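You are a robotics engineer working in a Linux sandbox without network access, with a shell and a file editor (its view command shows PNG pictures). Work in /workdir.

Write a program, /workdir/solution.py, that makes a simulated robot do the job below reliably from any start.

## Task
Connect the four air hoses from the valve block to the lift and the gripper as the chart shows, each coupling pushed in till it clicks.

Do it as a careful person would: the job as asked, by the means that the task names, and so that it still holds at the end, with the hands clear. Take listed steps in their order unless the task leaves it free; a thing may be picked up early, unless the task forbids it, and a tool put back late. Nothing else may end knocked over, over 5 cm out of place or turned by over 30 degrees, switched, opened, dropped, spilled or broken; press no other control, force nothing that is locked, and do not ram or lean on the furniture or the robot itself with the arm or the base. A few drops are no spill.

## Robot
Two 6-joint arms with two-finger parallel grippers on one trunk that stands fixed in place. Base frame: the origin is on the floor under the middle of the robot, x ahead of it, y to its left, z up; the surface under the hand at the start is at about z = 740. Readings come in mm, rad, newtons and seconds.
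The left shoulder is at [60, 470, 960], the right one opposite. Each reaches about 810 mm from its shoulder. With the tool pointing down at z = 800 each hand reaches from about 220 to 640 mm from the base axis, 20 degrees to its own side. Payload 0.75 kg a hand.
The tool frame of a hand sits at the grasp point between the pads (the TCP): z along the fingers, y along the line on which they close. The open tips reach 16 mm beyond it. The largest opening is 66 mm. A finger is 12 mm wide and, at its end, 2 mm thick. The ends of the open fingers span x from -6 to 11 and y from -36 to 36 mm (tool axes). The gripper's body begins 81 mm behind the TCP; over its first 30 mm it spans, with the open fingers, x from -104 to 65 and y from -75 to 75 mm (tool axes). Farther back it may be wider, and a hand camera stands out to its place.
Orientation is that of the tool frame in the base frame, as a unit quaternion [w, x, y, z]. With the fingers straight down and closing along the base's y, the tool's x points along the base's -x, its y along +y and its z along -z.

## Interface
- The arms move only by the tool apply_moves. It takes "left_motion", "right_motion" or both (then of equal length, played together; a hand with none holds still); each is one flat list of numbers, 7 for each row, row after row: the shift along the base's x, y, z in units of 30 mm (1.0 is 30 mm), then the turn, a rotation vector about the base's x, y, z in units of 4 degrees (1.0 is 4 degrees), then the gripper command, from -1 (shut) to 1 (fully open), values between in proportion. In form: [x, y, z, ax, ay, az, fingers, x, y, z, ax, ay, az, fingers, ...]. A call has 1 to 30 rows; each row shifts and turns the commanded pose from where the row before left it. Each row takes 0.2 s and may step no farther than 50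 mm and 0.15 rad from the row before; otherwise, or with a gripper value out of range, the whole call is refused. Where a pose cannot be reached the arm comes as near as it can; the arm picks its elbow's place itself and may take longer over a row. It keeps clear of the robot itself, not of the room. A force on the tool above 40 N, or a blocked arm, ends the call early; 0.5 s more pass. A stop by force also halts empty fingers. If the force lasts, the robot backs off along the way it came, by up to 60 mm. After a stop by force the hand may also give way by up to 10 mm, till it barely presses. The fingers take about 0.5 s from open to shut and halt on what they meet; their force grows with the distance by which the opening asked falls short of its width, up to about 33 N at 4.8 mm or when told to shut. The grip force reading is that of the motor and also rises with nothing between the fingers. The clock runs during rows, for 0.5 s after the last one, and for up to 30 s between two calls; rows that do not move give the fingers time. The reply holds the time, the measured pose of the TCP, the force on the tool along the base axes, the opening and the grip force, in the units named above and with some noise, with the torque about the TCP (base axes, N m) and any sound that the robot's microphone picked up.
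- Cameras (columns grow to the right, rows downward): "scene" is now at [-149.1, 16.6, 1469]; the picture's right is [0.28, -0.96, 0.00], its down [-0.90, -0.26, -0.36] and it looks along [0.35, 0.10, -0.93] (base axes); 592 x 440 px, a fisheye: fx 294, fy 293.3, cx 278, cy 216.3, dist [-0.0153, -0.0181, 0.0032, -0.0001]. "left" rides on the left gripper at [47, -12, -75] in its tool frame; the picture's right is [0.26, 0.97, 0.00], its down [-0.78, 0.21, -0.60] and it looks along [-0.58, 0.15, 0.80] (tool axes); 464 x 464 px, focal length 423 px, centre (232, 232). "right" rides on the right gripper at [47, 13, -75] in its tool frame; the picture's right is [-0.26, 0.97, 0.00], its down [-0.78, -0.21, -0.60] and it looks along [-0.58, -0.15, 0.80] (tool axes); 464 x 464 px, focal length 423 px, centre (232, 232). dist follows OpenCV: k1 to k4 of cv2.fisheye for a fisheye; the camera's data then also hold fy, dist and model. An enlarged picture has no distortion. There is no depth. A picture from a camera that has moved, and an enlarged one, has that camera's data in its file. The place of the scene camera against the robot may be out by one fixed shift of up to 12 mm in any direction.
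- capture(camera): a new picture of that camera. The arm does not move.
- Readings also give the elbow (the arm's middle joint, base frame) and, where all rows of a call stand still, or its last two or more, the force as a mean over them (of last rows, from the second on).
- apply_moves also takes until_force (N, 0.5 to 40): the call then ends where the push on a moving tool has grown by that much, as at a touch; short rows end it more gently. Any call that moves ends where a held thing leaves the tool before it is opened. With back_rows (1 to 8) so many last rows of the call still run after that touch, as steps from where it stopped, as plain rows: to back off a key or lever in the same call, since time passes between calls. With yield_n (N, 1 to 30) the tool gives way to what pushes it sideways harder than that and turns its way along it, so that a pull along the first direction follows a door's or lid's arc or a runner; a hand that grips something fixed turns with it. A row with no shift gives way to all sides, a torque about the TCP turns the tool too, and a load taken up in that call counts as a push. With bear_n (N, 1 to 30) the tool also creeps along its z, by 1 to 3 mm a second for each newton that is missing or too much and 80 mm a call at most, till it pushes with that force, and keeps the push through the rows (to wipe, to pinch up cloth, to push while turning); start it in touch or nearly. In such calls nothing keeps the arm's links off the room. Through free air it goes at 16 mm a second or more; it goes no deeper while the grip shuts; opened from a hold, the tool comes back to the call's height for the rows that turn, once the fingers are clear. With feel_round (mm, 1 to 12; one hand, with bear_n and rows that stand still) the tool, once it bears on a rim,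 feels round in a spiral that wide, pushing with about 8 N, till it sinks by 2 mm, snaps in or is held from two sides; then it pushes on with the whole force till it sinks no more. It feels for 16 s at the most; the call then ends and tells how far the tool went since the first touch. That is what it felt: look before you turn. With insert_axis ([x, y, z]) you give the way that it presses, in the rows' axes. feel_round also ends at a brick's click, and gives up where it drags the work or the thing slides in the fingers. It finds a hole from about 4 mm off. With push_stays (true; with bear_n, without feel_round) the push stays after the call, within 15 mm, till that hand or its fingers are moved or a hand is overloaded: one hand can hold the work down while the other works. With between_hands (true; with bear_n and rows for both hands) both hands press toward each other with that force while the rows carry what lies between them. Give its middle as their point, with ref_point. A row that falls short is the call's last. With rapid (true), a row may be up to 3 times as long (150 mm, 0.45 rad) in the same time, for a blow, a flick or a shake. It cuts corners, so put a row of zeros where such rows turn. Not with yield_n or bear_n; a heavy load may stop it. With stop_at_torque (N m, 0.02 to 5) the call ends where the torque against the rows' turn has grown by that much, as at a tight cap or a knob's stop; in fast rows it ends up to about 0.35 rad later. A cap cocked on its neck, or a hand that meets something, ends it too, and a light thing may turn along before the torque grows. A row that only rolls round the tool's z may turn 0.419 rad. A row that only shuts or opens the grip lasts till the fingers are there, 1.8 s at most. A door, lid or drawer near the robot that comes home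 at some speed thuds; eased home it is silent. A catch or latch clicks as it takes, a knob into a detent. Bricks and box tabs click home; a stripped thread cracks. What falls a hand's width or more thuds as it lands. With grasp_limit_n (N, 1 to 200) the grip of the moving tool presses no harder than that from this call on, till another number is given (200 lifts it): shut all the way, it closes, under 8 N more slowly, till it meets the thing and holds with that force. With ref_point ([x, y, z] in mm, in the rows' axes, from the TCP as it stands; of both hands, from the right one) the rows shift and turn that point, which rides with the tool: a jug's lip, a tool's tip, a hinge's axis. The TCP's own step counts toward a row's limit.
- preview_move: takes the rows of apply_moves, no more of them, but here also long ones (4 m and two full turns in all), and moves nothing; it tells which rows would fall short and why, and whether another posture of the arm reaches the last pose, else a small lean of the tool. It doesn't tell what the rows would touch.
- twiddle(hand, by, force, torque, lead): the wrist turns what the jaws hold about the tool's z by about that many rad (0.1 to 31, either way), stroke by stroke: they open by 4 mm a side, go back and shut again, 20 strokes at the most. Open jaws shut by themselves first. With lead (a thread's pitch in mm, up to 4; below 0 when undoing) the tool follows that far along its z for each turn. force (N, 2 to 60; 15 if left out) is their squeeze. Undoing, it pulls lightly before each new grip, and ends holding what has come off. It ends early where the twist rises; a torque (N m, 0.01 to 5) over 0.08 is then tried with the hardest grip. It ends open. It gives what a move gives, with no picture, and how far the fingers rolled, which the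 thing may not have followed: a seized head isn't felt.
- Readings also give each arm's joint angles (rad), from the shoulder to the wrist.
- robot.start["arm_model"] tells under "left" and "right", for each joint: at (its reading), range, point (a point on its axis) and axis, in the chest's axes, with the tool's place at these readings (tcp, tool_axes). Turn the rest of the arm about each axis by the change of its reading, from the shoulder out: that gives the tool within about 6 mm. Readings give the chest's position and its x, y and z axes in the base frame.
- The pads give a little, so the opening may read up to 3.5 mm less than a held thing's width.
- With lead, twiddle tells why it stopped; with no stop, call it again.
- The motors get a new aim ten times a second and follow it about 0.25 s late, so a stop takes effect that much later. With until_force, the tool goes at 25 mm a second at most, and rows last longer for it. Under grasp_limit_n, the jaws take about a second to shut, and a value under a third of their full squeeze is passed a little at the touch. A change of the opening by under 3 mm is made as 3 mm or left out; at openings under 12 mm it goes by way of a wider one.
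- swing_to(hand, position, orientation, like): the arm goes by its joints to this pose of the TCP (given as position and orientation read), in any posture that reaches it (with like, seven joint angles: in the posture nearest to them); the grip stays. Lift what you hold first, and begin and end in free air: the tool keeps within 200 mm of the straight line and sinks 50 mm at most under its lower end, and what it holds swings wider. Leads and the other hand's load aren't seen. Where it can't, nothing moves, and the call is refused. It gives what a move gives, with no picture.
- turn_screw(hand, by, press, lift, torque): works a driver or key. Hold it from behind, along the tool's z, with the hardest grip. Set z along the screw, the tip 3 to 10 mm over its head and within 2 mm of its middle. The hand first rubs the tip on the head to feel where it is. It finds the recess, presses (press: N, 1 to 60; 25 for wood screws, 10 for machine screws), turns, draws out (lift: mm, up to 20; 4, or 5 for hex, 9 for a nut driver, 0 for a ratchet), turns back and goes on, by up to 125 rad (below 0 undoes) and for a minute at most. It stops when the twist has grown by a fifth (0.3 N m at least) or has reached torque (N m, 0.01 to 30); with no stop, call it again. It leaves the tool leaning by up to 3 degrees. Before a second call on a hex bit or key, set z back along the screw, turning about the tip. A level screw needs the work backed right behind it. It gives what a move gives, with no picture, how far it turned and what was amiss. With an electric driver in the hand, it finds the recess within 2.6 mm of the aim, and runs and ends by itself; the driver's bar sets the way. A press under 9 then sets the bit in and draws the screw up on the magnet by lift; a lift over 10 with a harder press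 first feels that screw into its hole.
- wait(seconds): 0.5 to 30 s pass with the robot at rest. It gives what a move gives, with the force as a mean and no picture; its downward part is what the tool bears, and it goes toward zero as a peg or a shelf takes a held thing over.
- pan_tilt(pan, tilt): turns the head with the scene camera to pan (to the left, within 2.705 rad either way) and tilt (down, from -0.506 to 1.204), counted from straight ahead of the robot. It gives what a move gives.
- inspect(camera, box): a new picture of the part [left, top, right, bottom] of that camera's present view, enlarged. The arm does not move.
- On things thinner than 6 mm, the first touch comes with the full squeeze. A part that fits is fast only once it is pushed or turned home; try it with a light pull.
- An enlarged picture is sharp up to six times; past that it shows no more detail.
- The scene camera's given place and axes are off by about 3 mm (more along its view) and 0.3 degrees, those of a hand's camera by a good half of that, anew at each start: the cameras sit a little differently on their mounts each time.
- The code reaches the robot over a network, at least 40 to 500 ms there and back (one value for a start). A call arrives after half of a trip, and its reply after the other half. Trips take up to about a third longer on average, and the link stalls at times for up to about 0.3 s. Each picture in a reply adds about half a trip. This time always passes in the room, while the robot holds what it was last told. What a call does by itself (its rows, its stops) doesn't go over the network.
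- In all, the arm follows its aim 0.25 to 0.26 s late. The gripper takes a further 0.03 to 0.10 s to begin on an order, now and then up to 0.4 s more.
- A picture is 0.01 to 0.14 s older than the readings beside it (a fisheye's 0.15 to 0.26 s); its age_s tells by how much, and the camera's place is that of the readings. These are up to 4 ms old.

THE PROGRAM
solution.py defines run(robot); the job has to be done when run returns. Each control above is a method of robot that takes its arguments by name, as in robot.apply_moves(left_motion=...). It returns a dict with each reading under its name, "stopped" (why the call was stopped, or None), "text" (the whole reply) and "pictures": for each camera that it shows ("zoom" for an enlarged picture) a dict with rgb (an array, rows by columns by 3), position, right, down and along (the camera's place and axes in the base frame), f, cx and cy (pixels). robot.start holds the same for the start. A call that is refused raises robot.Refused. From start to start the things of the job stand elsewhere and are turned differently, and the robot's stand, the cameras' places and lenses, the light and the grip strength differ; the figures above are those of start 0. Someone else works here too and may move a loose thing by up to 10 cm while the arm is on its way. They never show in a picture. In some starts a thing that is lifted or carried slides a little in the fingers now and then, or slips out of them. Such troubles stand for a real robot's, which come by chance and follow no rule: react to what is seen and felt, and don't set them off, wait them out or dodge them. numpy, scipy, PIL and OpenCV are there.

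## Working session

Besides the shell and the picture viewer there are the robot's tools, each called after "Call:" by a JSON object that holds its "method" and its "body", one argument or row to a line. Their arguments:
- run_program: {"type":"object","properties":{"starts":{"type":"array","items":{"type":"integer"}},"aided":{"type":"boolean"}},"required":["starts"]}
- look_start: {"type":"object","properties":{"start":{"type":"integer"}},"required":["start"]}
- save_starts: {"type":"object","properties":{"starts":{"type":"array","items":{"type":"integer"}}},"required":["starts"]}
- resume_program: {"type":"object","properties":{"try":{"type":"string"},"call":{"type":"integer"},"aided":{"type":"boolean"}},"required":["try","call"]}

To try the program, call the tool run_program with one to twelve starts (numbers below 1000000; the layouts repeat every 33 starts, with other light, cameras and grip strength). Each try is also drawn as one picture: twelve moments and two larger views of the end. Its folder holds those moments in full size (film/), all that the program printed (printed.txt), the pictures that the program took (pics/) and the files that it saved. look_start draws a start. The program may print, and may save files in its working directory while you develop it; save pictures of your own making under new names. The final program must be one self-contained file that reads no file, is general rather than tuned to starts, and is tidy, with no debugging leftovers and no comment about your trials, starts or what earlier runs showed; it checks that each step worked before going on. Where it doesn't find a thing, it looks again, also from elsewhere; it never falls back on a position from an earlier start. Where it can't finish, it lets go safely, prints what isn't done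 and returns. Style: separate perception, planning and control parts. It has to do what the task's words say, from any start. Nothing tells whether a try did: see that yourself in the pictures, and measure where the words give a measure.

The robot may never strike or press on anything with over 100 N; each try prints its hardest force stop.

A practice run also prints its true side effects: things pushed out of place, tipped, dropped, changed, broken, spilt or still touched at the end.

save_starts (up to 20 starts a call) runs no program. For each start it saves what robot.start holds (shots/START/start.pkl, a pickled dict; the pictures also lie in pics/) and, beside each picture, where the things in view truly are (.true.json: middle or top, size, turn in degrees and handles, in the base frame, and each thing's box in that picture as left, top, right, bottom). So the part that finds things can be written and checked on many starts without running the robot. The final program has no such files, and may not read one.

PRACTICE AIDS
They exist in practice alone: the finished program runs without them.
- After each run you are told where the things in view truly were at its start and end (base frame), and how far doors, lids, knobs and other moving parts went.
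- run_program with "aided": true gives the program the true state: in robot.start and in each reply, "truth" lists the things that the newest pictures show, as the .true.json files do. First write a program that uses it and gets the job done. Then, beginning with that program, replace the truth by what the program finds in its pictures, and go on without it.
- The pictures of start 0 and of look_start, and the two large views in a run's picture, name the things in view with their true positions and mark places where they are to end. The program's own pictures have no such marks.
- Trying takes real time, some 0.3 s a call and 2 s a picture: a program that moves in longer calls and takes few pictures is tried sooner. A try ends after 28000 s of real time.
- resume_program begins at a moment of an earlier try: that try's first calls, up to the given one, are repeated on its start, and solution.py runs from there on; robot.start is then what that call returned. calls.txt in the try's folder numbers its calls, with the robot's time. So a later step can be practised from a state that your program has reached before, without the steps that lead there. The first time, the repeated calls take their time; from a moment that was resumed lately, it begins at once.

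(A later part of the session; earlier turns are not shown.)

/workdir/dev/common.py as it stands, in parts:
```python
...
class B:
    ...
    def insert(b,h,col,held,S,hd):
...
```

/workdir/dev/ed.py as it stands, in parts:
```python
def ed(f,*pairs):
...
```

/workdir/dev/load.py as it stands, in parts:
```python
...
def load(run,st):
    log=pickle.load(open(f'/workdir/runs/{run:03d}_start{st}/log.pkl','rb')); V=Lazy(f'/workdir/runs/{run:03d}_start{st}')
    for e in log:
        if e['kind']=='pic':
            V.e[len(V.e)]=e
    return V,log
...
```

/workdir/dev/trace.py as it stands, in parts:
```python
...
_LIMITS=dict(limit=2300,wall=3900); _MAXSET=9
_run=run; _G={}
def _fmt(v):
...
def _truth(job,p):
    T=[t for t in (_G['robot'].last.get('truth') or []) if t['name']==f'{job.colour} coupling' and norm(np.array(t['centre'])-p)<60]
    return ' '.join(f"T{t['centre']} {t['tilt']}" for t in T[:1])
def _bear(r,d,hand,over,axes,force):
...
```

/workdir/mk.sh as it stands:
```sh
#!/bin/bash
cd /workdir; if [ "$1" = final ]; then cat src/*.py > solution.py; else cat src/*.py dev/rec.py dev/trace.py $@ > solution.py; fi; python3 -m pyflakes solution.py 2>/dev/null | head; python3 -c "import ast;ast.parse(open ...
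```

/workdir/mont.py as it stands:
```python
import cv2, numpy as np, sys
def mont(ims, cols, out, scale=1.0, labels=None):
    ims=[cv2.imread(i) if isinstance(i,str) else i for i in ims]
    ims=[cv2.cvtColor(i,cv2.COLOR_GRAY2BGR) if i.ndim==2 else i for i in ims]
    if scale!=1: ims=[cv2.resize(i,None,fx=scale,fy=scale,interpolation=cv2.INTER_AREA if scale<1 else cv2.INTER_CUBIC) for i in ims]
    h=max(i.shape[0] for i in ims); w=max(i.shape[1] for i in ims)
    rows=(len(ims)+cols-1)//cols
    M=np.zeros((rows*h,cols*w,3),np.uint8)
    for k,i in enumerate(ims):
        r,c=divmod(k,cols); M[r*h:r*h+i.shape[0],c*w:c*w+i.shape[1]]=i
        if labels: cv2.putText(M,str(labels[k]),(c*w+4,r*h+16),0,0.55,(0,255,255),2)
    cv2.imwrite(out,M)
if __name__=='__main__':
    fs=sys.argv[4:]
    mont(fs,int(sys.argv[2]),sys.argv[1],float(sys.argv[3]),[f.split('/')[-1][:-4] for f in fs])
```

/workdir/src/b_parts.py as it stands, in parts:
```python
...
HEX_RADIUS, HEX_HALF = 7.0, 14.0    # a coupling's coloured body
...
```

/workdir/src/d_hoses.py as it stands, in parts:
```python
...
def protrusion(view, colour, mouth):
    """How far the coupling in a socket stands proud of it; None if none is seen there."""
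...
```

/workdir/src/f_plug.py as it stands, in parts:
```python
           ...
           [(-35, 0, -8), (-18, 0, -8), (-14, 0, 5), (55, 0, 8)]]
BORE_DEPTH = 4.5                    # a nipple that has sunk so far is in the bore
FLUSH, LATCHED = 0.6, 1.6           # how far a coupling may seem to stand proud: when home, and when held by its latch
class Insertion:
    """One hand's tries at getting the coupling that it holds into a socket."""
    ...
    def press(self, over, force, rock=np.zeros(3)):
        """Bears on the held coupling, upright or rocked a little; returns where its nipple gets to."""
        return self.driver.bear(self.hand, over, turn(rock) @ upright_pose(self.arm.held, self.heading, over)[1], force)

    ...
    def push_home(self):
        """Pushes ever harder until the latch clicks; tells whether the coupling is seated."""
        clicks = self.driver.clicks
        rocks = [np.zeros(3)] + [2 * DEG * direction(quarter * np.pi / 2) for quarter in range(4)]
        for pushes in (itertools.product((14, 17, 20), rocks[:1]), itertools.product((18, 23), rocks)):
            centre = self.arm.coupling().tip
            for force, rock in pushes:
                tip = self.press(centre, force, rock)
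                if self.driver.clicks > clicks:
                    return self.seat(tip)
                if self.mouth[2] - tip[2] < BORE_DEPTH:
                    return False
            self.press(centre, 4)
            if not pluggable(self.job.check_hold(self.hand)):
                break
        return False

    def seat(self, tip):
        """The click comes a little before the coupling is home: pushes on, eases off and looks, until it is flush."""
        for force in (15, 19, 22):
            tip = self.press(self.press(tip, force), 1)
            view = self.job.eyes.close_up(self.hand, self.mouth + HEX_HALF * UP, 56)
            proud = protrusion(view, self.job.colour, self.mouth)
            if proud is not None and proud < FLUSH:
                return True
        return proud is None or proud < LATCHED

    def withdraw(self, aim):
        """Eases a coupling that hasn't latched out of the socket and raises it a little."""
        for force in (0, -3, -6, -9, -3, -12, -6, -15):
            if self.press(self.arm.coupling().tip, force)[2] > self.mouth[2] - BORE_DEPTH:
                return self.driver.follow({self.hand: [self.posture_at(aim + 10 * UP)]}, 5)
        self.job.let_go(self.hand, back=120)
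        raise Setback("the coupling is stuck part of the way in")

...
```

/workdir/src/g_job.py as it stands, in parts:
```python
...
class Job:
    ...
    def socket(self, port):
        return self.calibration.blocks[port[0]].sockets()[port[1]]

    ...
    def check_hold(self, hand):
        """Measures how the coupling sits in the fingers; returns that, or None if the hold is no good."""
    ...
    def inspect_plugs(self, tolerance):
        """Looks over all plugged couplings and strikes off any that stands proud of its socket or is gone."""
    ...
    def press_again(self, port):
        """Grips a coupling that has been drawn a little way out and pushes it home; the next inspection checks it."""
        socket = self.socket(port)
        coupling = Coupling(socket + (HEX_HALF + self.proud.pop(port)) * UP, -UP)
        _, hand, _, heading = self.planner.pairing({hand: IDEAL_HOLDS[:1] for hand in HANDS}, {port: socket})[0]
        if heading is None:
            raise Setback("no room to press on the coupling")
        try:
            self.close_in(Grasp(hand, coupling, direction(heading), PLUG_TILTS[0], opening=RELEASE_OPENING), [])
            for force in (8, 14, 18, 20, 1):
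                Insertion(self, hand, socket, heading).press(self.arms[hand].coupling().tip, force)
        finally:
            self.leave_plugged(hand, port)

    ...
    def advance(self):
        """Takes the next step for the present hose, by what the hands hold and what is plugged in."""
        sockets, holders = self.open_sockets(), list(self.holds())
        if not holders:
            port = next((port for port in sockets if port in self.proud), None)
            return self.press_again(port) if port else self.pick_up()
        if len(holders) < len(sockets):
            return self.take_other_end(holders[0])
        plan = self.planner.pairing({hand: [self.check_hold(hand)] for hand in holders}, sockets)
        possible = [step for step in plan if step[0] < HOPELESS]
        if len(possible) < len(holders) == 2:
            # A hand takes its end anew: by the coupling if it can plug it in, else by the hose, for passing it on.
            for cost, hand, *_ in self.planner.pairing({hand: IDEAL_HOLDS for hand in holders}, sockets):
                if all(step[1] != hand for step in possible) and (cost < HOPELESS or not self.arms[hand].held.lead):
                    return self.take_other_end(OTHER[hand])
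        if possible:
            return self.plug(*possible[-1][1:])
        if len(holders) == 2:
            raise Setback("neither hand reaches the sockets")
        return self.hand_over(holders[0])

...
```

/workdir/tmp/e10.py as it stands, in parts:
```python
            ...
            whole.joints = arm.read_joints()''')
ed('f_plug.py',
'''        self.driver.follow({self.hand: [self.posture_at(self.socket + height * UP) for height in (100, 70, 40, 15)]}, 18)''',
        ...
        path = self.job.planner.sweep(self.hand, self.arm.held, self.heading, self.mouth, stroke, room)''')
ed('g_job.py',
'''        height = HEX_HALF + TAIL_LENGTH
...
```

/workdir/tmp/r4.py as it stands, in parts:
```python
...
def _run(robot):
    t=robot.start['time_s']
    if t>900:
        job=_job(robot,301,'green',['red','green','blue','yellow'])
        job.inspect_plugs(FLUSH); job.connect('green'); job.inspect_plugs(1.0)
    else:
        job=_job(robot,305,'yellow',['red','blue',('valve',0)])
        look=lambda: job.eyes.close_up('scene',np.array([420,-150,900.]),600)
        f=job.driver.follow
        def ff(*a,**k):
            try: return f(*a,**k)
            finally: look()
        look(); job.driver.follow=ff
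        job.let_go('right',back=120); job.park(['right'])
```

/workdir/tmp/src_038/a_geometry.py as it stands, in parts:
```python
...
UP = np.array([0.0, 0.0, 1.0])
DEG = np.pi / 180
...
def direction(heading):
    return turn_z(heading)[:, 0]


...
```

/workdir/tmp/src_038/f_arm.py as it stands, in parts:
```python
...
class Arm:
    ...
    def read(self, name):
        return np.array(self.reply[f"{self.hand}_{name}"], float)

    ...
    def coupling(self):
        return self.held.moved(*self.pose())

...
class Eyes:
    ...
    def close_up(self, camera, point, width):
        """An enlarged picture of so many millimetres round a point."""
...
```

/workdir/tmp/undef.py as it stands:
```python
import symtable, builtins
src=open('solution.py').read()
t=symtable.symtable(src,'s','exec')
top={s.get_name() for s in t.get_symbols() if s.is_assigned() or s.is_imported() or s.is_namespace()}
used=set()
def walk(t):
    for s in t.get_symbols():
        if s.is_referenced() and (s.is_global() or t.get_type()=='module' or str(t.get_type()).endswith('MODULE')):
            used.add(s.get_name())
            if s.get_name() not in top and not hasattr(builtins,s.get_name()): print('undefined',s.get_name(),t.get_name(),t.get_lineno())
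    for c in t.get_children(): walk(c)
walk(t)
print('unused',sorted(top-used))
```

View /workdir/tmp/e1.png

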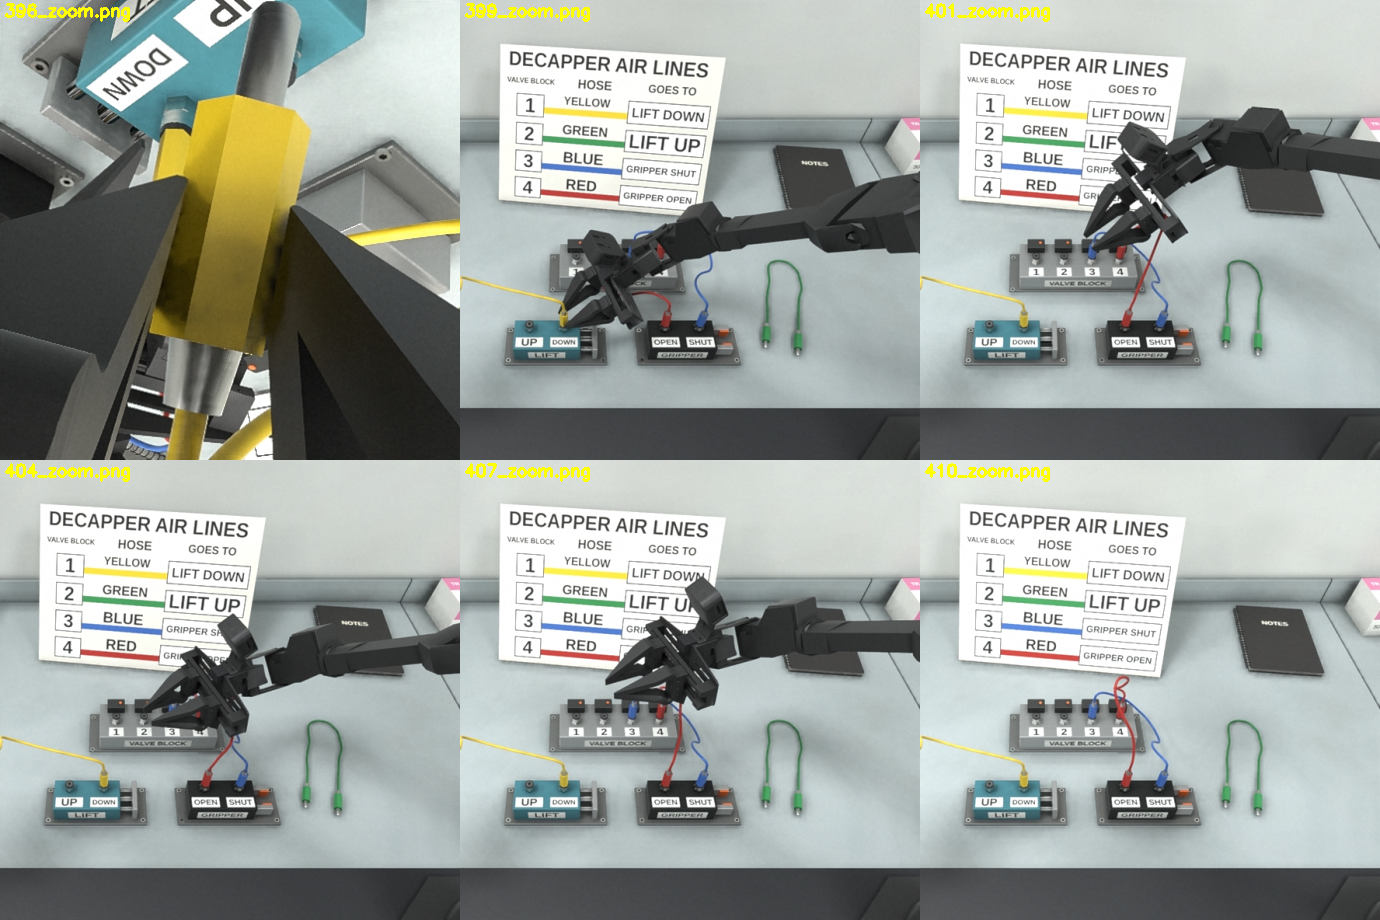

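```bash
cd /workdir && sed -i "s/_run=run; _G={}/_run=run; _G={'mouth':np.zeros(3)}/" dev/trace.py && ./mk.sh tmp/r4.py
```

```text
(no output)
```

Call:
{"method": "resume_program", "body": {
  "try": "038_start301",
  "call": 434,
  "aided": true
}}

```text
start 301: the program ran to its end; ended at 1059 s after 25 calls; force stops 0; side effects: none; picture: runs/043_start301/film.png
truly, at the start (base frame, mm): yellow hose middle [450.0, 277.0, 743.0]; yellow coupling middle [354.0, 334.0, 746.0], turned -107.0 degrees; yellow coupling middle [338.0, 284.0, 746.0], turned -107.0 degrees; green hose middle [371.0, -168.0, 743.0]; green coupling middle [262.0, -143.0, 746.0], turned -90.0 degrees; green coupling middle [262.0, -195.0, 746.0], turned -90.0 degrees; blue hose middle [357.0, 373.0, 746.0]; blue coupling middle [247.0, 355.0, 746.0], turned -65.0 degrees; blue coupling middle [269.0, 308.0, 746.0], turned -65.0 degrees; red hose middle [363.0, -309.0, 743.0]; red coupling middle [252.0, -305.0, 746.0], turned -79.0 degrees; red coupling middle [262.0, -356.0, 746.0], turned -79.0 degrees; hose chart middle [687.0, 150.0, 873.0], turned -101.0 degrees
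truly, at the end (base frame, mm): yellow hose middle [373.0, 104.0, 814.0]; yellow coupling middle [289.0, 156.0, 808.0], turned 67.0 degrees; yellow coupling middle [434.0, 135.0, 808.0], turned -149.0 degrees; green hose middle [361.0, 138.0, 811.0]; green coupling middle [435.0, 85.0, 808.0], turned -56.0 degrees; blue hose middle [396.0, -31.0, 815.0]; blue coupling middle [434.0, 35.0, 808.0], turned -105.0 degrees; red hose middle [376.0, 39.0, 819.0]; red coupling middle [434.0, -15.0, 808.0], turned -15.0 degrees; red coupling middle [289.0, -8.0, 808.0], turned 108.0 degrees; yellow agar plate middle [389.0, -857.0, 754.0], turned -77.0 degrees; blue-capped pot middle [479.0, -857.0, 781.0], turned -90.0 degrees
green hose: a coupling isn't seated
green hose: a coupling isn't seated
```

```bash
cd /workdir && cut -c1-200 runs/043_start301/trace.txt; python3 - <<'E'
import cv2,glob
from mont import mont
fs=sorted(glob.glob('runs/043_start301/pics/*.png'),key=lambda f:int(f.split('/')[-1].split('_')[0]))[-4:]
mont([cv2.resize(cv2.imread(f),(592,592),interpolation=cv2.INTER_AREA) for f in fs],2,'tmp/e1.png',1,[f.split('/')[-1] for f in fs])
E
```

```text
   4 1009.7 p1 inspect_plugs  0.60
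   7 1009.7 p4    protrusion V1 yellow [289.6 154.3 796.1] -> 0.49 
   7 1009.7 p4    protrusion V3 yellow [434.4 133.2 796.1] -> -0.26 
   7 1009.7 p4    protrusion V1 green [289.8 210.3 796.1] -> 0.30 
   7 1009.7 p4    protrusion V3 green [434.3  83.2 796.1] -> 1.19 
   7 1009.7 p4    protrusion V2 blue [289.3 -65.5 796.1] -> -0.09 
   7 1009.7 p4    protrusion V3 blue [434.2  33.2 796.1] -> -0.39 
   7 1009.7 p4    protrusion V3 red [434.1 -16.8 796.1] -> -0.17 
   7 1009.7 p4    protrusion V2 red [289.4  -9.5 796.1] -> -0.14 
   7 1009.7 p4 connect  green
   7 1009.7 p4 press_again  (valve 1)
  12 1026.4 p5     settle 1 miss[-0.6  0.4 -0.9] trim[-0.1  0.2 -3.1  2.   2.2 -0.2] way[-1.  1. -1. -1. -1. -1.]
  13 1029.0 p5    creep  left  7 -> None miss[-2.2 -1.7  0.4]
  14 1030.5 p5    grip  left 0 -> 11.10 miss[-0.3 -1.3  0.8]
  15 1032.0 p5     bear 8 d[435.8  84.4 783.9] rot[0.  0.4 0.6] F[-6.  7. 13.] gap11.1 clk0 T[435.0, 85.0, 808.0] 2
  16 1033.6 p5     bear 14 d[436.1  84.4 783.9] rot[-0.2  0.1  0.7] F[-7.  7. 20.] gap11.1 clk0 T[435.0, 85.0, 808.0] 2
  17 1035.1 p5     bear 18 d[436.2  84.4 783.9] rot[-0.4  0.1  0.6] F[-7.  6. 23.] gap11.1 clk0 T[435.0, 85.0, 808.0] 2
  18 1036.7 p5     bear 20 d[436.3  84.5 783.8] rot[-0.3  0.1  0.5] F[-7.  5. 26.] gap11.1 clk0 T[435.0, 85.0, 808.0] 2
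  19 1038.2 p5     bear 1 d[435.9  84.3 783.9] rot[-0.2  0.1  0.3] F[-5.  4.  5.] gap11.1 clk0 T[435.0, 85.0, 808.0] 2
  19 1038.2 p5 let_go  left
  20 1039.7 p5    grip  left 26.00 -> 26.10 miss[-0.4 -1.1 -0.8]
  22 1057.5 p5 inspect_plugs  1.00
  25 1057.5 p8    protrusion V5 yellow [289.6 154.3 796.1] -> 0.49 
  25 1057.5 p8    protrusion V7 yellow [434.4 133.2 796.1] -> -0.25 
  25 1057.5 p8    protrusion V5 green [289.8 210.3 796.1] -> 0.30 
  25 1057.5 p8    protrusion V7 green [434.3  83.2 796.1] -> 1.26 
  25 1057.5 p8    protrusion V6 blue [289.3 -65.5 796.1] -> -0.10 
  25 1057.5 p8    protrusion V7 blue [434.2  33.2 796.1] -> -0.15 
  25 1057.5 p8    protrusion V7 red [434.1 -16.8 796.1] -> -0.19 
  25 1057.5 p8    protrusion V6 red [289.4  -9.5 796.1] -> -0.14 
  25 1057.5 p8 END cpu 4 wall 118 plugged 7
```

View /workdir/tmp/e1.png

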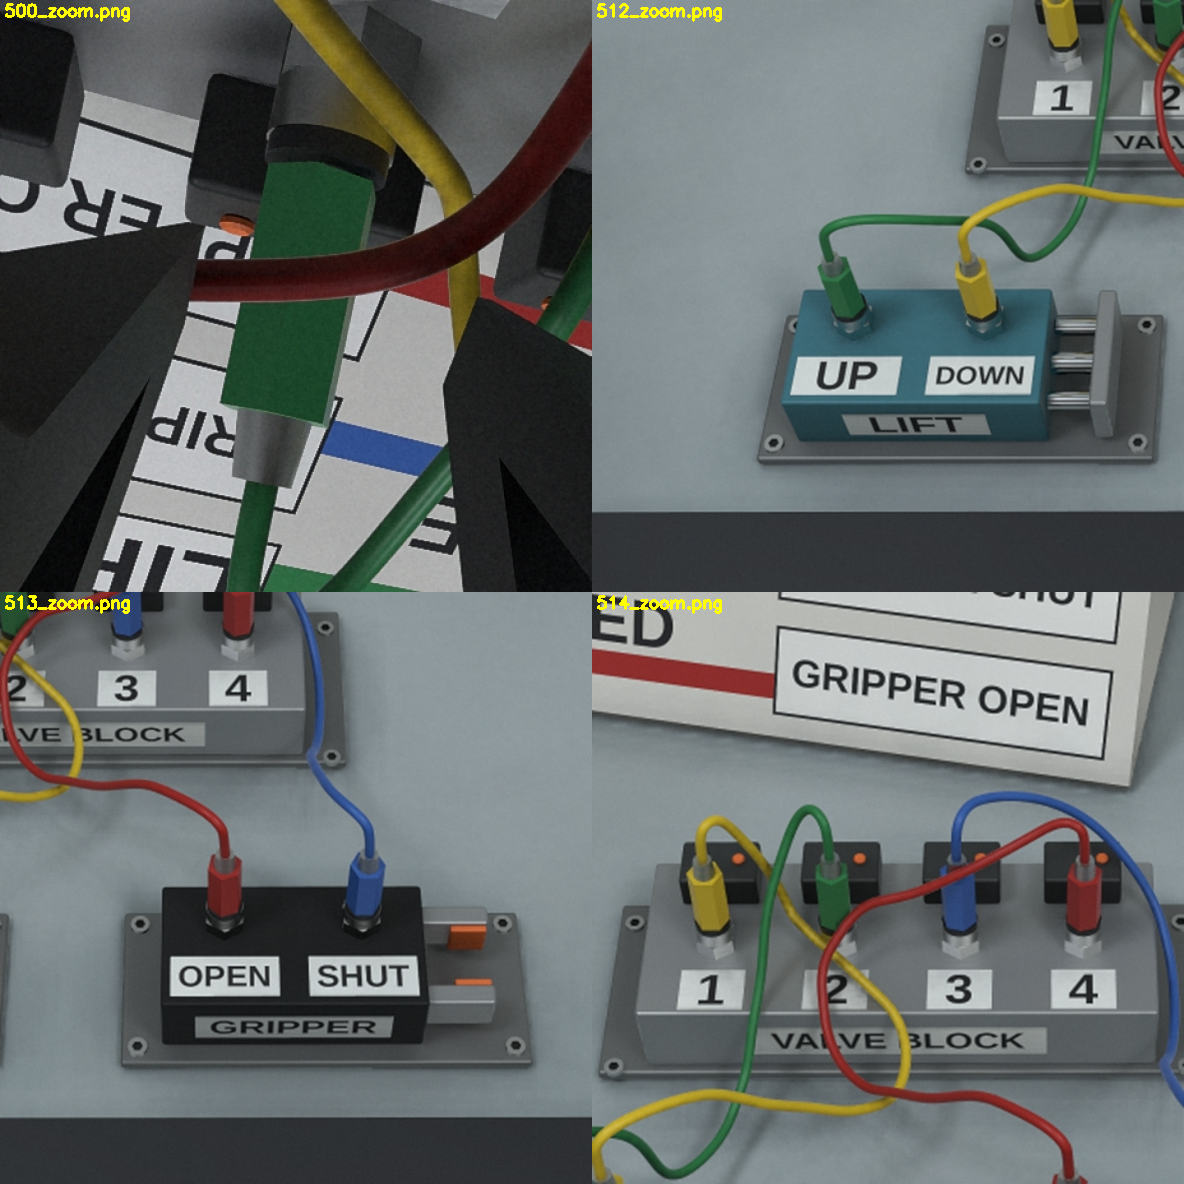

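```bash
cd /workdir && python3 - <<'E'
import pickle
log=pickle.load(open('runs/043_start301/log.pkl','rb'))
for e in log:
    T=e.get('truth') or e['r'].get('truth') or []
    print(e['n'],e['kind'],[(t['name'][0],t['centre'],t.get('tilt')) for t in T if 'coupling' in t['name'] and t['centre'][0]>400 and t['name'][0] in 'gy'])
print([t for t in T if 'coupling' in t['name']][:2])
E
grep -n "bear" runs/037_start265/trace.txt | head -40 | cut -c1-150
```

```text
1 wait [('y', [434.0, 135.0, 808.0], 1), ('g', [434.0, 85.0, 809.0], 1)]
2 pic [('y', [434.0, 135.0, 808.0], 1), ('g', [434.0, 85.0, 809.0], 1)]
3 swing_to [('y', [434.0, 135.0, 808.0], 1), ('g', [434.0, 85.0, 809.0], 1)]
4 swing_to [('y', [434.0, 135.0, 808.0], 1), ('g', [434.0, 85.0, 809.0], 1)]
5 pic [('y', [434.0, 135.0, 808.0], 1), ('g', [434.0, 85.0, 809.0], 1)]
6 pic [('y', [434.0, 135.0, 808.0], 1), ('g', [434.0, 85.0, 809.0], 1)]
7 pic [('y', [434.0, 135.0, 808.0], 1), ('g', [434.0, 85.0, 809.0], 1)]
8 apply_moves [('y', [434.0, 135.0, 808.0], 1), ('g', [434.0, 85.0, 809.0], 1)]
9 apply_moves [('y', [434.0, 135.0, 808.0], 1), ('g', [434.0, 85.0, 809.0], 1)]
10 apply_moves [('y', [434.0, 135.0, 808.0], 1), ('g', [434.0, 85.0, 809.0], 1)]
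11 pic [('y', [434.0, 135.0, 808.0], 1), ('g', [434.0, 85.0, 809.0], 1)]
12 apply_moves [('y', [434.0, 135.0, 808.0], 1), ('g', [434.0, 85.0, 809.0], 1)]
13 apply_moves [('y', [434.0, 135.0, 808.0], 1), ('g', [434.0, 85.0, 809.0], 1)]
14 apply_moves [('y', [434.0, 135.0, 808.0], 1), ('g', [435.0, 85.0, 808.0], 3)]
15 apply_moves [('y', [434.0, 135.0, 808.0], 1), ('g', [435.0, 85.0, 808.0], 2)]
16 apply_moves [('y', [434.0, 135.0, 808.0], 1), ('g', [435.0, 85.0, 808.0], 2)]
17 apply_moves [('y', [434.0, 135.0, 808.0], 1), ('g', [435.0, 85.0, 808.0], 2)]
18 apply_moves [('y', [434.0, 135.0, 808.0], 1), ('g', [435.0, 85.0, 808.0], 2)]
19 apply_moves [('y', [434.0, 135.0, 808.0], 1), ('g', [435.0, 85.0, 808.0], 2)]
20 apply_moves [('y', [434.0, 135.0, 808.0], 1), ('g', [435.0, 85.0, 808.0], 2)]
21 apply_moves [('y', [434.0, 135.0, 808.0], 1), ('g', [435.0, 85.0, 808.0], 2)]
22 apply_moves [('y', [434.0, 135.0, 808.0], 1), ('g', [435.0, 85.0, 808.0], 2)]
23 pic [('y', [434.0, 135.0, 808.0], 1), ('g', [435.0, 85.0, 808.0], 2)]
24 pic [('y', [434.0, 135.0, 808.0], 1), ('g', [435.0, 85.0, 808.0], 2)]
25 pic [('y', [434.0, 135.0, 808.0], 1), ('g', [435.0, 85.0, 808.0], 2)]
[{'name': 'yellow coupling', 'centre': [289.0, 156.0, 808.0], 'size': [14.0, 12.0, 49.0], 'yaw': 67.0, 'tilt': 0, 'foot_top_z': [783.0, 832.0]}, {'name': 'yellow coupling', 'centre': [434.0, 135.0, 808.0], 'size': [14.0, 12.0, 49.0], 'yaw': -149.0, 'tilt': 1, 'foot_top_z': [783.0, 832.0]}]
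31:  84  191.1 p33     bear 4 d[2.4 1.6 0.1] rot[ 0.4 -0.3 -0.3] F[-2. -3.  5.] gap11.7 clk0 
32:  85  192.5 p33     bear 8 d[2.4 1.6 0.1] rot[ 0.3 -0.3 -0.3] F[-2. -2.  7.] gap11.7 clk0 
33:  86  194.0 p33     bear 11 d[2.5 1.5 0.1] rot[ 0.2 -0.3 -0.1] F[-2. -1. 10.] gap11.7 clk0 
34:  87  195.4 p33     bear 4 d[2.6 1.9 0.1] rot[ 0.2 -0.2 -0.3] F[-2. -3.  6.] gap11.7 clk0 
37:  88  196.9 p33     bear 0 d[2.3 1.8 0.2] rot[-0.1  0.  -0.2] F[-2. -2.  0.] gap11.7 clk0 
44:  99  216.8 p35     bear 4 d[-0.9  0.1 -2.7] rot[0.1 0.2 0.2] F[-3. -3.  5.] gap10.9 clk0 
45: 100  218.3 p35     bear 8 d[-0.7  0.3 -6.6] rot[-0.2  0.1 -0.2] F[-2. -2.  7.] gap10.9 clk0 
47: 101  219.8 p35     bear 11 d[-0.4  0.5 -7.9] rot[0.2 0.2 0.1] F[-2. -4. 12.] gap10.9 clk0 
48: 102  221.2 p35     bear 14 d[ 0.1  0.6 -8.8] rot[0.2 0.2 0.1] F[-2. -6. 16.] gap10.9 clk0 
49: 103  222.7 p35     bear 17 d[ 0.1  0.5 -9.2] rot[-0.2 -0.1  0.2] F[-4. -7. 19.] gap10.9 clk0 
51: 104  224.1 p35     bear 20 d[ -0.    0.4 -13.1] rot[-0.1  0.1  0. ] F[ 0. -1. 18.] gap10.9 clk1 
52: 105  225.6 p35     bear 15 d[  0.    0.4 -13.1] rot[-0.3  0.   0.2] F[-4. -7. 17.] gap10.9 clk1 
53: 106  227.1 p35     bear 1 d[ -0.3   0.7 -13.2] rot[-0.   0.3  0.2] F[-4. -7.  6.] gap10.9 clk1 
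66: 120  266.5 p39     bear 4 d[ 0.4 -1.4 -2.3] rot[ 0.  -0.1 -0.2] F[-4.  2.  5.] gap12.5 clk1 
67: 121  267.9 p39     bear 8 d[ 0.  -1.5 -3.4] rot[ 0.  -0.1 -0.2] F[-0. -1.  7.] gap12.5 clk1 
68: 122  269.4 p39     bear 11 d[ 0.2 -1.  -6. ] rot[ 0.3 -0.1 -0.1] F[ 3. -4.  7.] gap12.5 clk1 
70: 123  270.9 p39     bear 11 d[ 0.3 -1.4 -7.3] rot[ 0.4 -0.  -0.2] F[-3.  1. 11.] gap12.5 clk1 
71: 124  272.4 p39     bear 14 d[ 0.8 -1.5 -8.3] rot[ 0.4 -0.3 -0.2] F[-4.  3. 15.] gap12.5 clk1 
72: 125  273.9 p39     bear 17 d[ 0.7 -1.5 -8.7] rot[ 0.5 -0.1 -0.2] F[-3.  1. 17.] gap12.5 clk1 
74: 126  275.3 p39     bear 20 d[  0.3  -1.5 -12.7] rot[ 0.6 -0.1 -0.2] F[ 1. -1. 17.] gap12.5 clk2 
75: 127  276.8 p39     bear 15 d[  0.5  -1.5 -12.7] rot[ 0.7 -0.2 -0.1] F[-6.  3. 18.] gap12.5 clk2 
76: 128  278.2 p39     bear 1 d[  0.4  -1.7 -12.5] rot[ 0.3  0.1 -0.4] F[-7.  5.  5.] gap12.5 clk2 
109: 183  413.6 p58     bear 4 d[-0.1  0.2 -1.2] rot[ 0.  -0.3 -0. ] F[-4. -6.  7.] gap12.5 clk2 
110: 184  415.1 p58     bear 8 d[-0.6 -0.6 -5.9] rot[-0.3  0.1 -0.2] F[ 0. -2.  8.] gap12.5 clk2 
112: 185  416.6 p58     bear 11 d[-0.2 -0.7 -7.4] rot[ 0.   0.1 -0.1] F[-1. -3. 12.] gap12.5 clk2 
113: 186  418.0 p58     bear 14 d[ 0.2 -0.3 -8.1] rot[-0.1  0.   0.1] F[-2. -3. 16.] gap12.5 clk2 
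114: 187  419.5 p58     bear 17 d[ 0.3 -0.4 -8.8] rot[-0.   0.   0.1] F[-1. -2. 18.] gap12.5 clk2 
116: 188  420.9 p58     bear 20 d[ -0.4  -1.  -12.8] rot[0.2 0.3 0.2] F[ 2.  1. 18.] gap12.5 clk3 
117: 189  422.4 p58     bear 15 d[ -0.6  -1.  -12.9] rot[0.  0.4 0.1] F[-4. -5. 18.] gap12.5 clk3 
118: 190  423.9 p58     bear 1 d[ -0.5  -0.7 -12.9] rot[-0.1 -0.1 -0.1] F[-2. -3.  4.] gap12.5 clk3 
131: 208  473.7 p62     bear 4 d[ 0.5 -1.2 -1. ] rot[-0.1 -0.3 -0.3] F[-1. -1.  4.] gap12.1 clk3 
132: 209  475.2 p62     bear 8 d[ 0.4 -0.7 -3. ] rot[ 0.2 -0.1  0. ] F[-1. -2.  6.] gap10.9 clk3 
134: 210  476.6 p62     bear 11 d[ 0.4 -0.8 -7. ] rot[ 0.6  0.2 -0.2] F[-1. -2.  9.] gap10.9 clk3 
135: 211  478.1 p62     bear 14 d[ 0.7 -1.1 -9. ] rot[ 0.6 -0.1 -0.2] F[-3.  1. 15.] gap10.9 clk3 
137: 212  479.6 p62     bear 17 d[  0.5  -0.4 -13.1] rot[1.1 0.3 0.1] F[ 0. -3. 14.] gap10.9 clk4 
138: 213  481.0 p62     bear 15 d[  0.7  -0.6 -13.2] rot[1.  0.2 0.1] F[-4.  2. 20.] gap10.9 clk4 
139: 214  482.4 p62     bear 1 d[  0.8  -1.1 -12.9] rot[-0.2 -0.1 -0.6] F[-5.  4.  8.] gap10.9 clk4 
172: 265  609.7 p80     bear 4 d[-0.2 -0.2 -3.1] rot[-0.2 -0.2  0. ] F[-5. -3.  6.] gap12.5 clk4 
173: 266  611.2 p80     bear 8 d[-0.3 -0.1 -6.9] rot[-0.2  0.2 -0.3] F[-3. -2.  9.] gap12.5 clk4 
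175: 267  612.6 p80     bear 11 d[ 0.2  0.3 -8.3] rot[-0.1 -0.2 -0.1] F[-4. -5. 14.] gap12.5 clk4 
```

```bash
cd /workdir && python3 - <<'E'
import sys; sys.path.insert(0,'dev')
from ed import ed
ed('f_plug.py','''        rocks = [np.zeros(3)] + [2 * DEG * direction(quarter * np.pi / 2) for quarter in range(4)]
        for pushes in (itertools.product((14, 17, 20), rocks[:1]), itertools.product((18, 23), rocks)):
''','''        for pushes in (itertools.product((14, 17, 20), ROCKS[:1]), itertools.product((18, 23), ROCKS)):
''','''BORE_DEPTH = 4.5 ''','''# Upright, then leaned a little to each side: that frees a coupling which binds.
ROCKS = [np.zeros(3)] + [2 * DEG * direction(quarter * np.pi / 2) for quarter in range(4)]
BORE_DEPTH = 4.5 ''',
('''    def seat(self, tip):''','''    def withdraw'''),
'''    def press_on(self, force, rocks):
        """Bears on the coupling where it is, rocking it so, and eases off with it upright."""
        centre = self.arm.coupling().tip
        for rock in rocks:
            tip = self.press(centre, force, rock)
        self.press(tip, 1)

    def seat(self):
        """The click comes a little before the coupling is home: pushes on and looks, until it is flush."""
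        for force, rocks in ((15, ROCKS[:1]), (19, ROCKS[::-1])):
            self.press_on(force, rocks)
            view = self.job.eyes.close_up(self.hand, self.mouth + HEX_HALF * UP, 56)
            proud = protrusion(view, self.job.colour, self.mouth)
            if proud is not None and proud < FLUSH:
                return True
        return proud is None or proud < LATCHED

''','return self.seat(tip)','return self.seat()')
ed('g_job.py','''            for force in (8, 14, 18, 20, 1):
                Insertion(self, hand, socket, heading).press(self.arms[hand].coupling().tip, force)
''','''            self.check_hold(hand)
            Insertion(self, hand, socket, heading).press_on(19, ROCKS[:1] + ROCKS[::-1])
''')
E
sed -i "s/T{t\['centre'\]} {t\['tilt'\]}/T{t['centre']} {t['tilt']} {t['foot_top_z']}/" dev/trace.py
python3 - <<'E'
s=open('/workdir/tmp/r4.py').read()
s=s.replace("        job.inspect_plugs(FLUSH);","""        b=job.driver.bear
        def bb(hand,*a):
            r=b(hand,*a); job.eyes.close_up(hand,job.socket(('valve',1))+2*UP,26); return r
        job.driver.bear=bb
        job.inspect_plugs(FLUSH);""")
open('/workdir/tmp/r4.py','w').write(s)
E
./mk.sh tmp/r4.py
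```

```text
(no output)
```

Call:
{"method": "resume_program", "body": {
  "try": "038_start301",
  "call": 434,
  "aided": true
}}

```text
start 301: the program ran to its end; ended at 1066 s after 36 calls; force stops 0; side effects: none; picture: runs/044_start301/film.png
truly, at the start (base frame, mm): yellow hose middle [450.0, 277.0, 743.0]; yellow coupling middle [354.0, 334.0, 746.0], turned -107.0 degrees; yellow coupling middle [338.0, 284.0, 746.0], turned -107.0 degrees; green hose middle [371.0, -168.0, 743.0]; green coupling middle [262.0, -143.0, 746.0], turned -90.0 degrees; green coupling middle [262.0, -195.0, 746.0], turned -90.0 degrees; blue hose middle [357.0, 373.0, 746.0]; blue coupling middle [247.0, 355.0, 746.0], turned -65.0 degrees; blue coupling middle [269.0, 308.0, 746.0], turned -65.0 degrees; red hose middle [363.0, -309.0, 743.0]; red coupling middle [252.0, -305.0, 746.0], turned -79.0 degrees; red coupling middle [262.0, -356.0, 746.0], turned -79.0 degrees; hose chart middle [687.0, 150.0, 873.0], turned -101.0 degrees
truly, at the end (base frame, mm): yellow hose middle [373.0, 104.0, 814.0]; yellow coupling middle [289.0, 156.0, 808.0], turned 67.0 degrees; yellow coupling middle [434.0, 135.0, 808.0], turned -149.0 degrees; green hose middle [361.0, 138.0, 810.0]; green coupling middle [289.0, 212.0, 808.0], turned 84.0 degrees; green coupling middle [434.0, 85.0, 808.0], turned -58.0 degrees; blue hose middle [396.0, -31.0, 815.0]; blue coupling middle [434.0, 35.0, 808.0], turned -105.0 degrees; red hose middle [376.0, 39.0, 819.0]; yellow agar plate middle [389.0, -857.0, 754.0], turned -77.0 degrees; blue-capped pot middle [479.0, -857.0, 781.0], turned -90.0 degrees
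green hose: a coupling isn't seated
```

```bash
cd /workdir && d=$(ls -d runs/*_start301 | tail -1); cut -c1-200 $d/trace.txt | grep -v "protrusion.* \(red\|blue\|yellow\)"; python3 - $d <<'E'
import cv2,glob,sys
from mont import mont
fs=sorted(glob.glob(sys.argv[1]+'/pics/*.png'),key=lambda f:int(f.split('/')[-1].split('_')[0]))[-11:-3]
mont([cv2.resize(cv2.imread(f),(340,340),interpolation=cv2.INTER_AREA) for f in fs],4,'tmp/e1.png',1,[f.split('/')[-1] for f in fs])
E
```

```text
   4 1009.7 p1 inspect_plugs  0.60
   7 1009.7 p4    protrusion V3 green [289.8 210.3 796.1] -> 0.31 
   7 1009.7 p4    protrusion V1 green [434.3  83.2 796.1] -> 1.18 
   7 1009.7 p4 connect  green
   7 1009.7 p4 press_again  (valve 1)
  12 1026.2 p5     settle 1 miss[-0.5  0.9 -0.6] trim[ 0.1  0.9 -4.8  4.9  1.4 -2.4] way[-1.  1. -1. -1. -1. -1.]
  13 1028.8 p5    creep  left  7 -> None miss[-2.  -2.2 -0.4]
  14 1030.3 p5    grip  left 0 -> 12.00 miss[-0.7 -2.4  0.7]
  15 1030.3 p6    check_hold  left -> C[ 2.6  1.  15.2][0.86 0.01 0.51] tilt30.6 along2.0 tip[25.8  1.3 29. ]
  16 1032.6 p6     bear 19 d[436.5  83.3 782.4] rot[-1.   1.2  0.6] F[-6.  8. 23.] gap11.1 clk0 T[434.0, 85.0, 807.0] 0 [783.0, 832.0]
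  18 1034.5 p7     bear 19 d[437.2  83.6 782.3] rot[-0.7  0.7  0.7] F[-3.  6. 24.] gap11.1 clk0 T[434.0, 85.0, 807.0] 1 [783.0, 832.0]
  20 1036.4 p8     bear 19 d[437.   83.4 782.2] rot[-0.1  0.   0.8] F[-4.  5. 23.] gap11.1 clk0 T[434.0, 85.0, 808.0] 2 [783.0, 832.0]
  22 1038.2 p9     bear 19 d[436.4  84.1 782.2] rot[-0.8  0.   0.4] F[-1.  5. 21.] gap11.1 clk0 T[435.0, 85.0, 808.0] 2 [783.0, 832.0]
  24 1040.1 p10     bear 19 d[436.7  84.4 782.2] rot[-1.   0.8  1. ] F[-2.  6. 22.] gap11.1 clk0 T[434.0, 85.0, 808.0] 1 [783.0, 832.0]
  26 1042.0 p11     bear 19 d[436.7  83.9 782. ] rot[-0.2  0.6  1.1] F[-2.  2. 22.] gap11.1 clk0 T[434.0, 85.0, 807.0] 0 [783.0, 832.0]
  28 1043.9 p12     bear 1 d[436.5  83.9 782.2] rot[-0.2  0.2  0.6] F[-4.  4.  4.] gap11.1 clk0 T[434.0, 85.0, 807.0] 0 [783.0, 832.0]
  29 1043.9 p13 let_go  left
  30 1045.7 p13    grip  left 26.00 -> 26.10 miss[-0.5 -1.2 -0.9]
  33 1065.3 p13 inspect_plugs  1.00
  36 1065.3 p16    protrusion V15 green [289.8 210.3 796.1] -> 0.29 
  36 1065.3 p16    protrusion V13 green [434.3  83.2 796.1] -> 0.10 
  36 1065.3 p16 END cpu 4 wall 142 plugged 8
```

```bash
cd /workdir && ./mk.sh final && python3 tmp/undef.py && python3 -c "import solution" && awk 'length>120' solution.py | wc -l && diff -r tmp/src_038 src; cp solution.py tmp/solution_final2.py; md5sum solution.py
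```

```text
unused ['run']
0
diff -r tmp/src_038/b_parts.py src/b_parts.py
10a11
> SEAT_DEPTH = 0.6                    # a seated coupling's body reaches so far below that ring
diff -r tmp/src_038/d_hoses.py src/d_hoses.py
334c334
<     return best.middle[2] - mouth[2] - HEX_HALF if support(view, colour, best) > 0.3 else None
---
>     return best.middle[2] - HEX_HALF - mouth[2] + SEAT_DEPTH if support(view, colour, best) > 0.3 else None
diff -r tmp/src_038/f_plug.py src/f_plug.py
14a15,16
> # Upright, then leaned a little to each side: that frees a coupling which binds.
> ROCKS = [np.zeros(3)] + [2 * DEG * direction(quarter * np.pi / 2) for quarter in range(4)]
15a18
> FLUSH, LATCHED = 0.6, 1.6           # how far a coupling may seem to stand proud: when home, and when held by its latch
86c89
<         """Pushes ever harder until the latch clicks, eases off and looks; tells whether the coupling is seated."""
---
>         """Pushes ever harder until the latch clicks; tells whether the coupling is seated."""
88,89c91
<         rocks = [np.zeros(3)] + [2 * DEG * direction(quarter * np.pi / 2) for quarter in range(4)]
<         for pushes in (itertools.product((14, 17, 20), rocks[:1]), itertools.product((18, 23), rocks)):
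---
>         for pushes in (itertools.product((14, 17, 20), ROCKS[:1]), itertools.product((18, 23), ROCKS)):
94,98c96
<                     # The click comes as the catch is passed, a little before the coupling is seated.
<                     self.press(self.press(tip, 15), 1)
<                     view = self.job.eyes.close_up(self.hand, self.mouth + HEX_HALF * UP, 56)
<                     proud = protrusion(view, self.job.colour, self.mouth)
<                     return proud is None or proud < 1
---
>                     return self.seat()
104a103,119
> 
>     def press_on(self, force, rocks):
>         """Bears on the coupling where it is, rocking it so, and eases off with it upright."""
>         centre = self.arm.coupling().tip
>         for rock in rocks:
>             tip = self.press(centre, force, rock)
>         self.press(tip, 1)
> 
>     def seat(self):
>         """The click comes a little before the coupling is home: pushes on and looks, until it is flush."""
>         for force, rocks in ((15, ROCKS[:1]), (19, ROCKS[::-1])):
>             self.press_on(force, rocks)
>             view = self.job.eyes.close_up(self.hand, self.mouth + HEX_HALF * UP, 56)
>             proud = protrusion(view, self.job.colour, self.mouth)
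>             if proud is not None and proud < FLUSH:
>                 return True
>         return proud is None or proud < LATCHED
diff -r tmp/src_038/g_job.py src/g_job.py
13,14c13,14
< TOLERANCES = (0.8, 1.2, 2.0, 2.0)   # how far a coupling may seem to stand proud, after one round and another
< UNMEASURED = 1.0                    # what is assumed of a coupling whose seat is hidden
---
> TOLERANCES = (FLUSH, 1.0, LATCHED, LATCHED)     # for the inspection after one round and another
> UNMEASURED = 0.8                    # how far a coupling is taken to stand proud where its seat is hidden
61c61
<     def go(self, goals, speed=40.0):
---
>     def go(self, goals, speed=40.0, **options):
66c66,67
<         self.driver.follow(self.planner.route(starts, goals, openings, self.holds(), self.plugged_end()), speed)
---
>         paths = self.planner.route(starts, goals, openings, self.holds(), self.plugged_end())
>         self.driver.follow(paths, speed, **options)
76c77
<     def park(self, hands):
---
>     def park(self, hands, **options):
80c81
<             self.go(goals)
---
>             self.go(goals, **options)
85c86
<         arm.held = None
---
>         arm.held, caught = None, False
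90c91
<                 pull, back = unit(arm.way_back + arm.read("contact_force") / 10), 0
---
>                 pull, back, caught = unit(arm.way_back + arm.read("contact_force") / 10), 0, True
97c98,102
<                 return self.driver.follow({hand: path}, 18, until_force=limit)
---
>                 self.driver.follow({hand: path}, 18, until_force=limit)
>                 if caught:
>                     # The hose may be only slack, not off.
>                     self.park([hand], until_force=limit + 6)
>                 return
407,416c412,425
<         for colour, ports in self.wiring.items():
<             for port in self.plugged.intersection(ports):
<                 proud = protrusion(views[port[0]], colour, self.socket(port))
<                 if proud is None and self.seen_from_elsewhere(colour, self.socket(port)):
<                     proud = UNMEASURED
<                 if proud is None or proud > tolerance:
<                     print(f"{colour} hose: a coupling isn't seated")
<                     self.plugged.remove(port)
<                     if proud is not None and proud < 6:
<                         self.proud[port] = proud
---
>         heights = {(colour, port): protrusion(views[port[0]], colour, self.socket(port))
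>                    for colour, ports in self.wiring.items() for port in self.plugged.intersection(ports)}
>         # What most couplings have in common is the camera's error.
>         common = np.clip(np.median([0, *(height for height in heights.values() if height is not None)]), -0.5, 0.3)
>         for (colour, port), height in heights.items():
>             if height is not None:
>                 proud = height - common
>             else:
>                 proud = UNMEASURED if self.seen_from_elsewhere(colour, self.socket(port)) else np.inf
>             if proud > tolerance:
>                 print(f"{colour} hose: a coupling isn't seated")
>                 self.plugged.remove(port)
>                 if proud < 6:
>                     self.proud[port] = proud
436,437c445,446
<             for force in (8, 14, 18, 20, 1):
<                 Insertion(self, hand, socket, heading).press(self.arms[hand].coupling().tip, force)
---
>             self.check_hold(hand)
>             Insertion(self, hand, socket, heading).press_on(19, ROCKS[:1] + ROCKS[::-1])
6448c7f355e1ab3a1c49d60eb008fa47  solution.py
```

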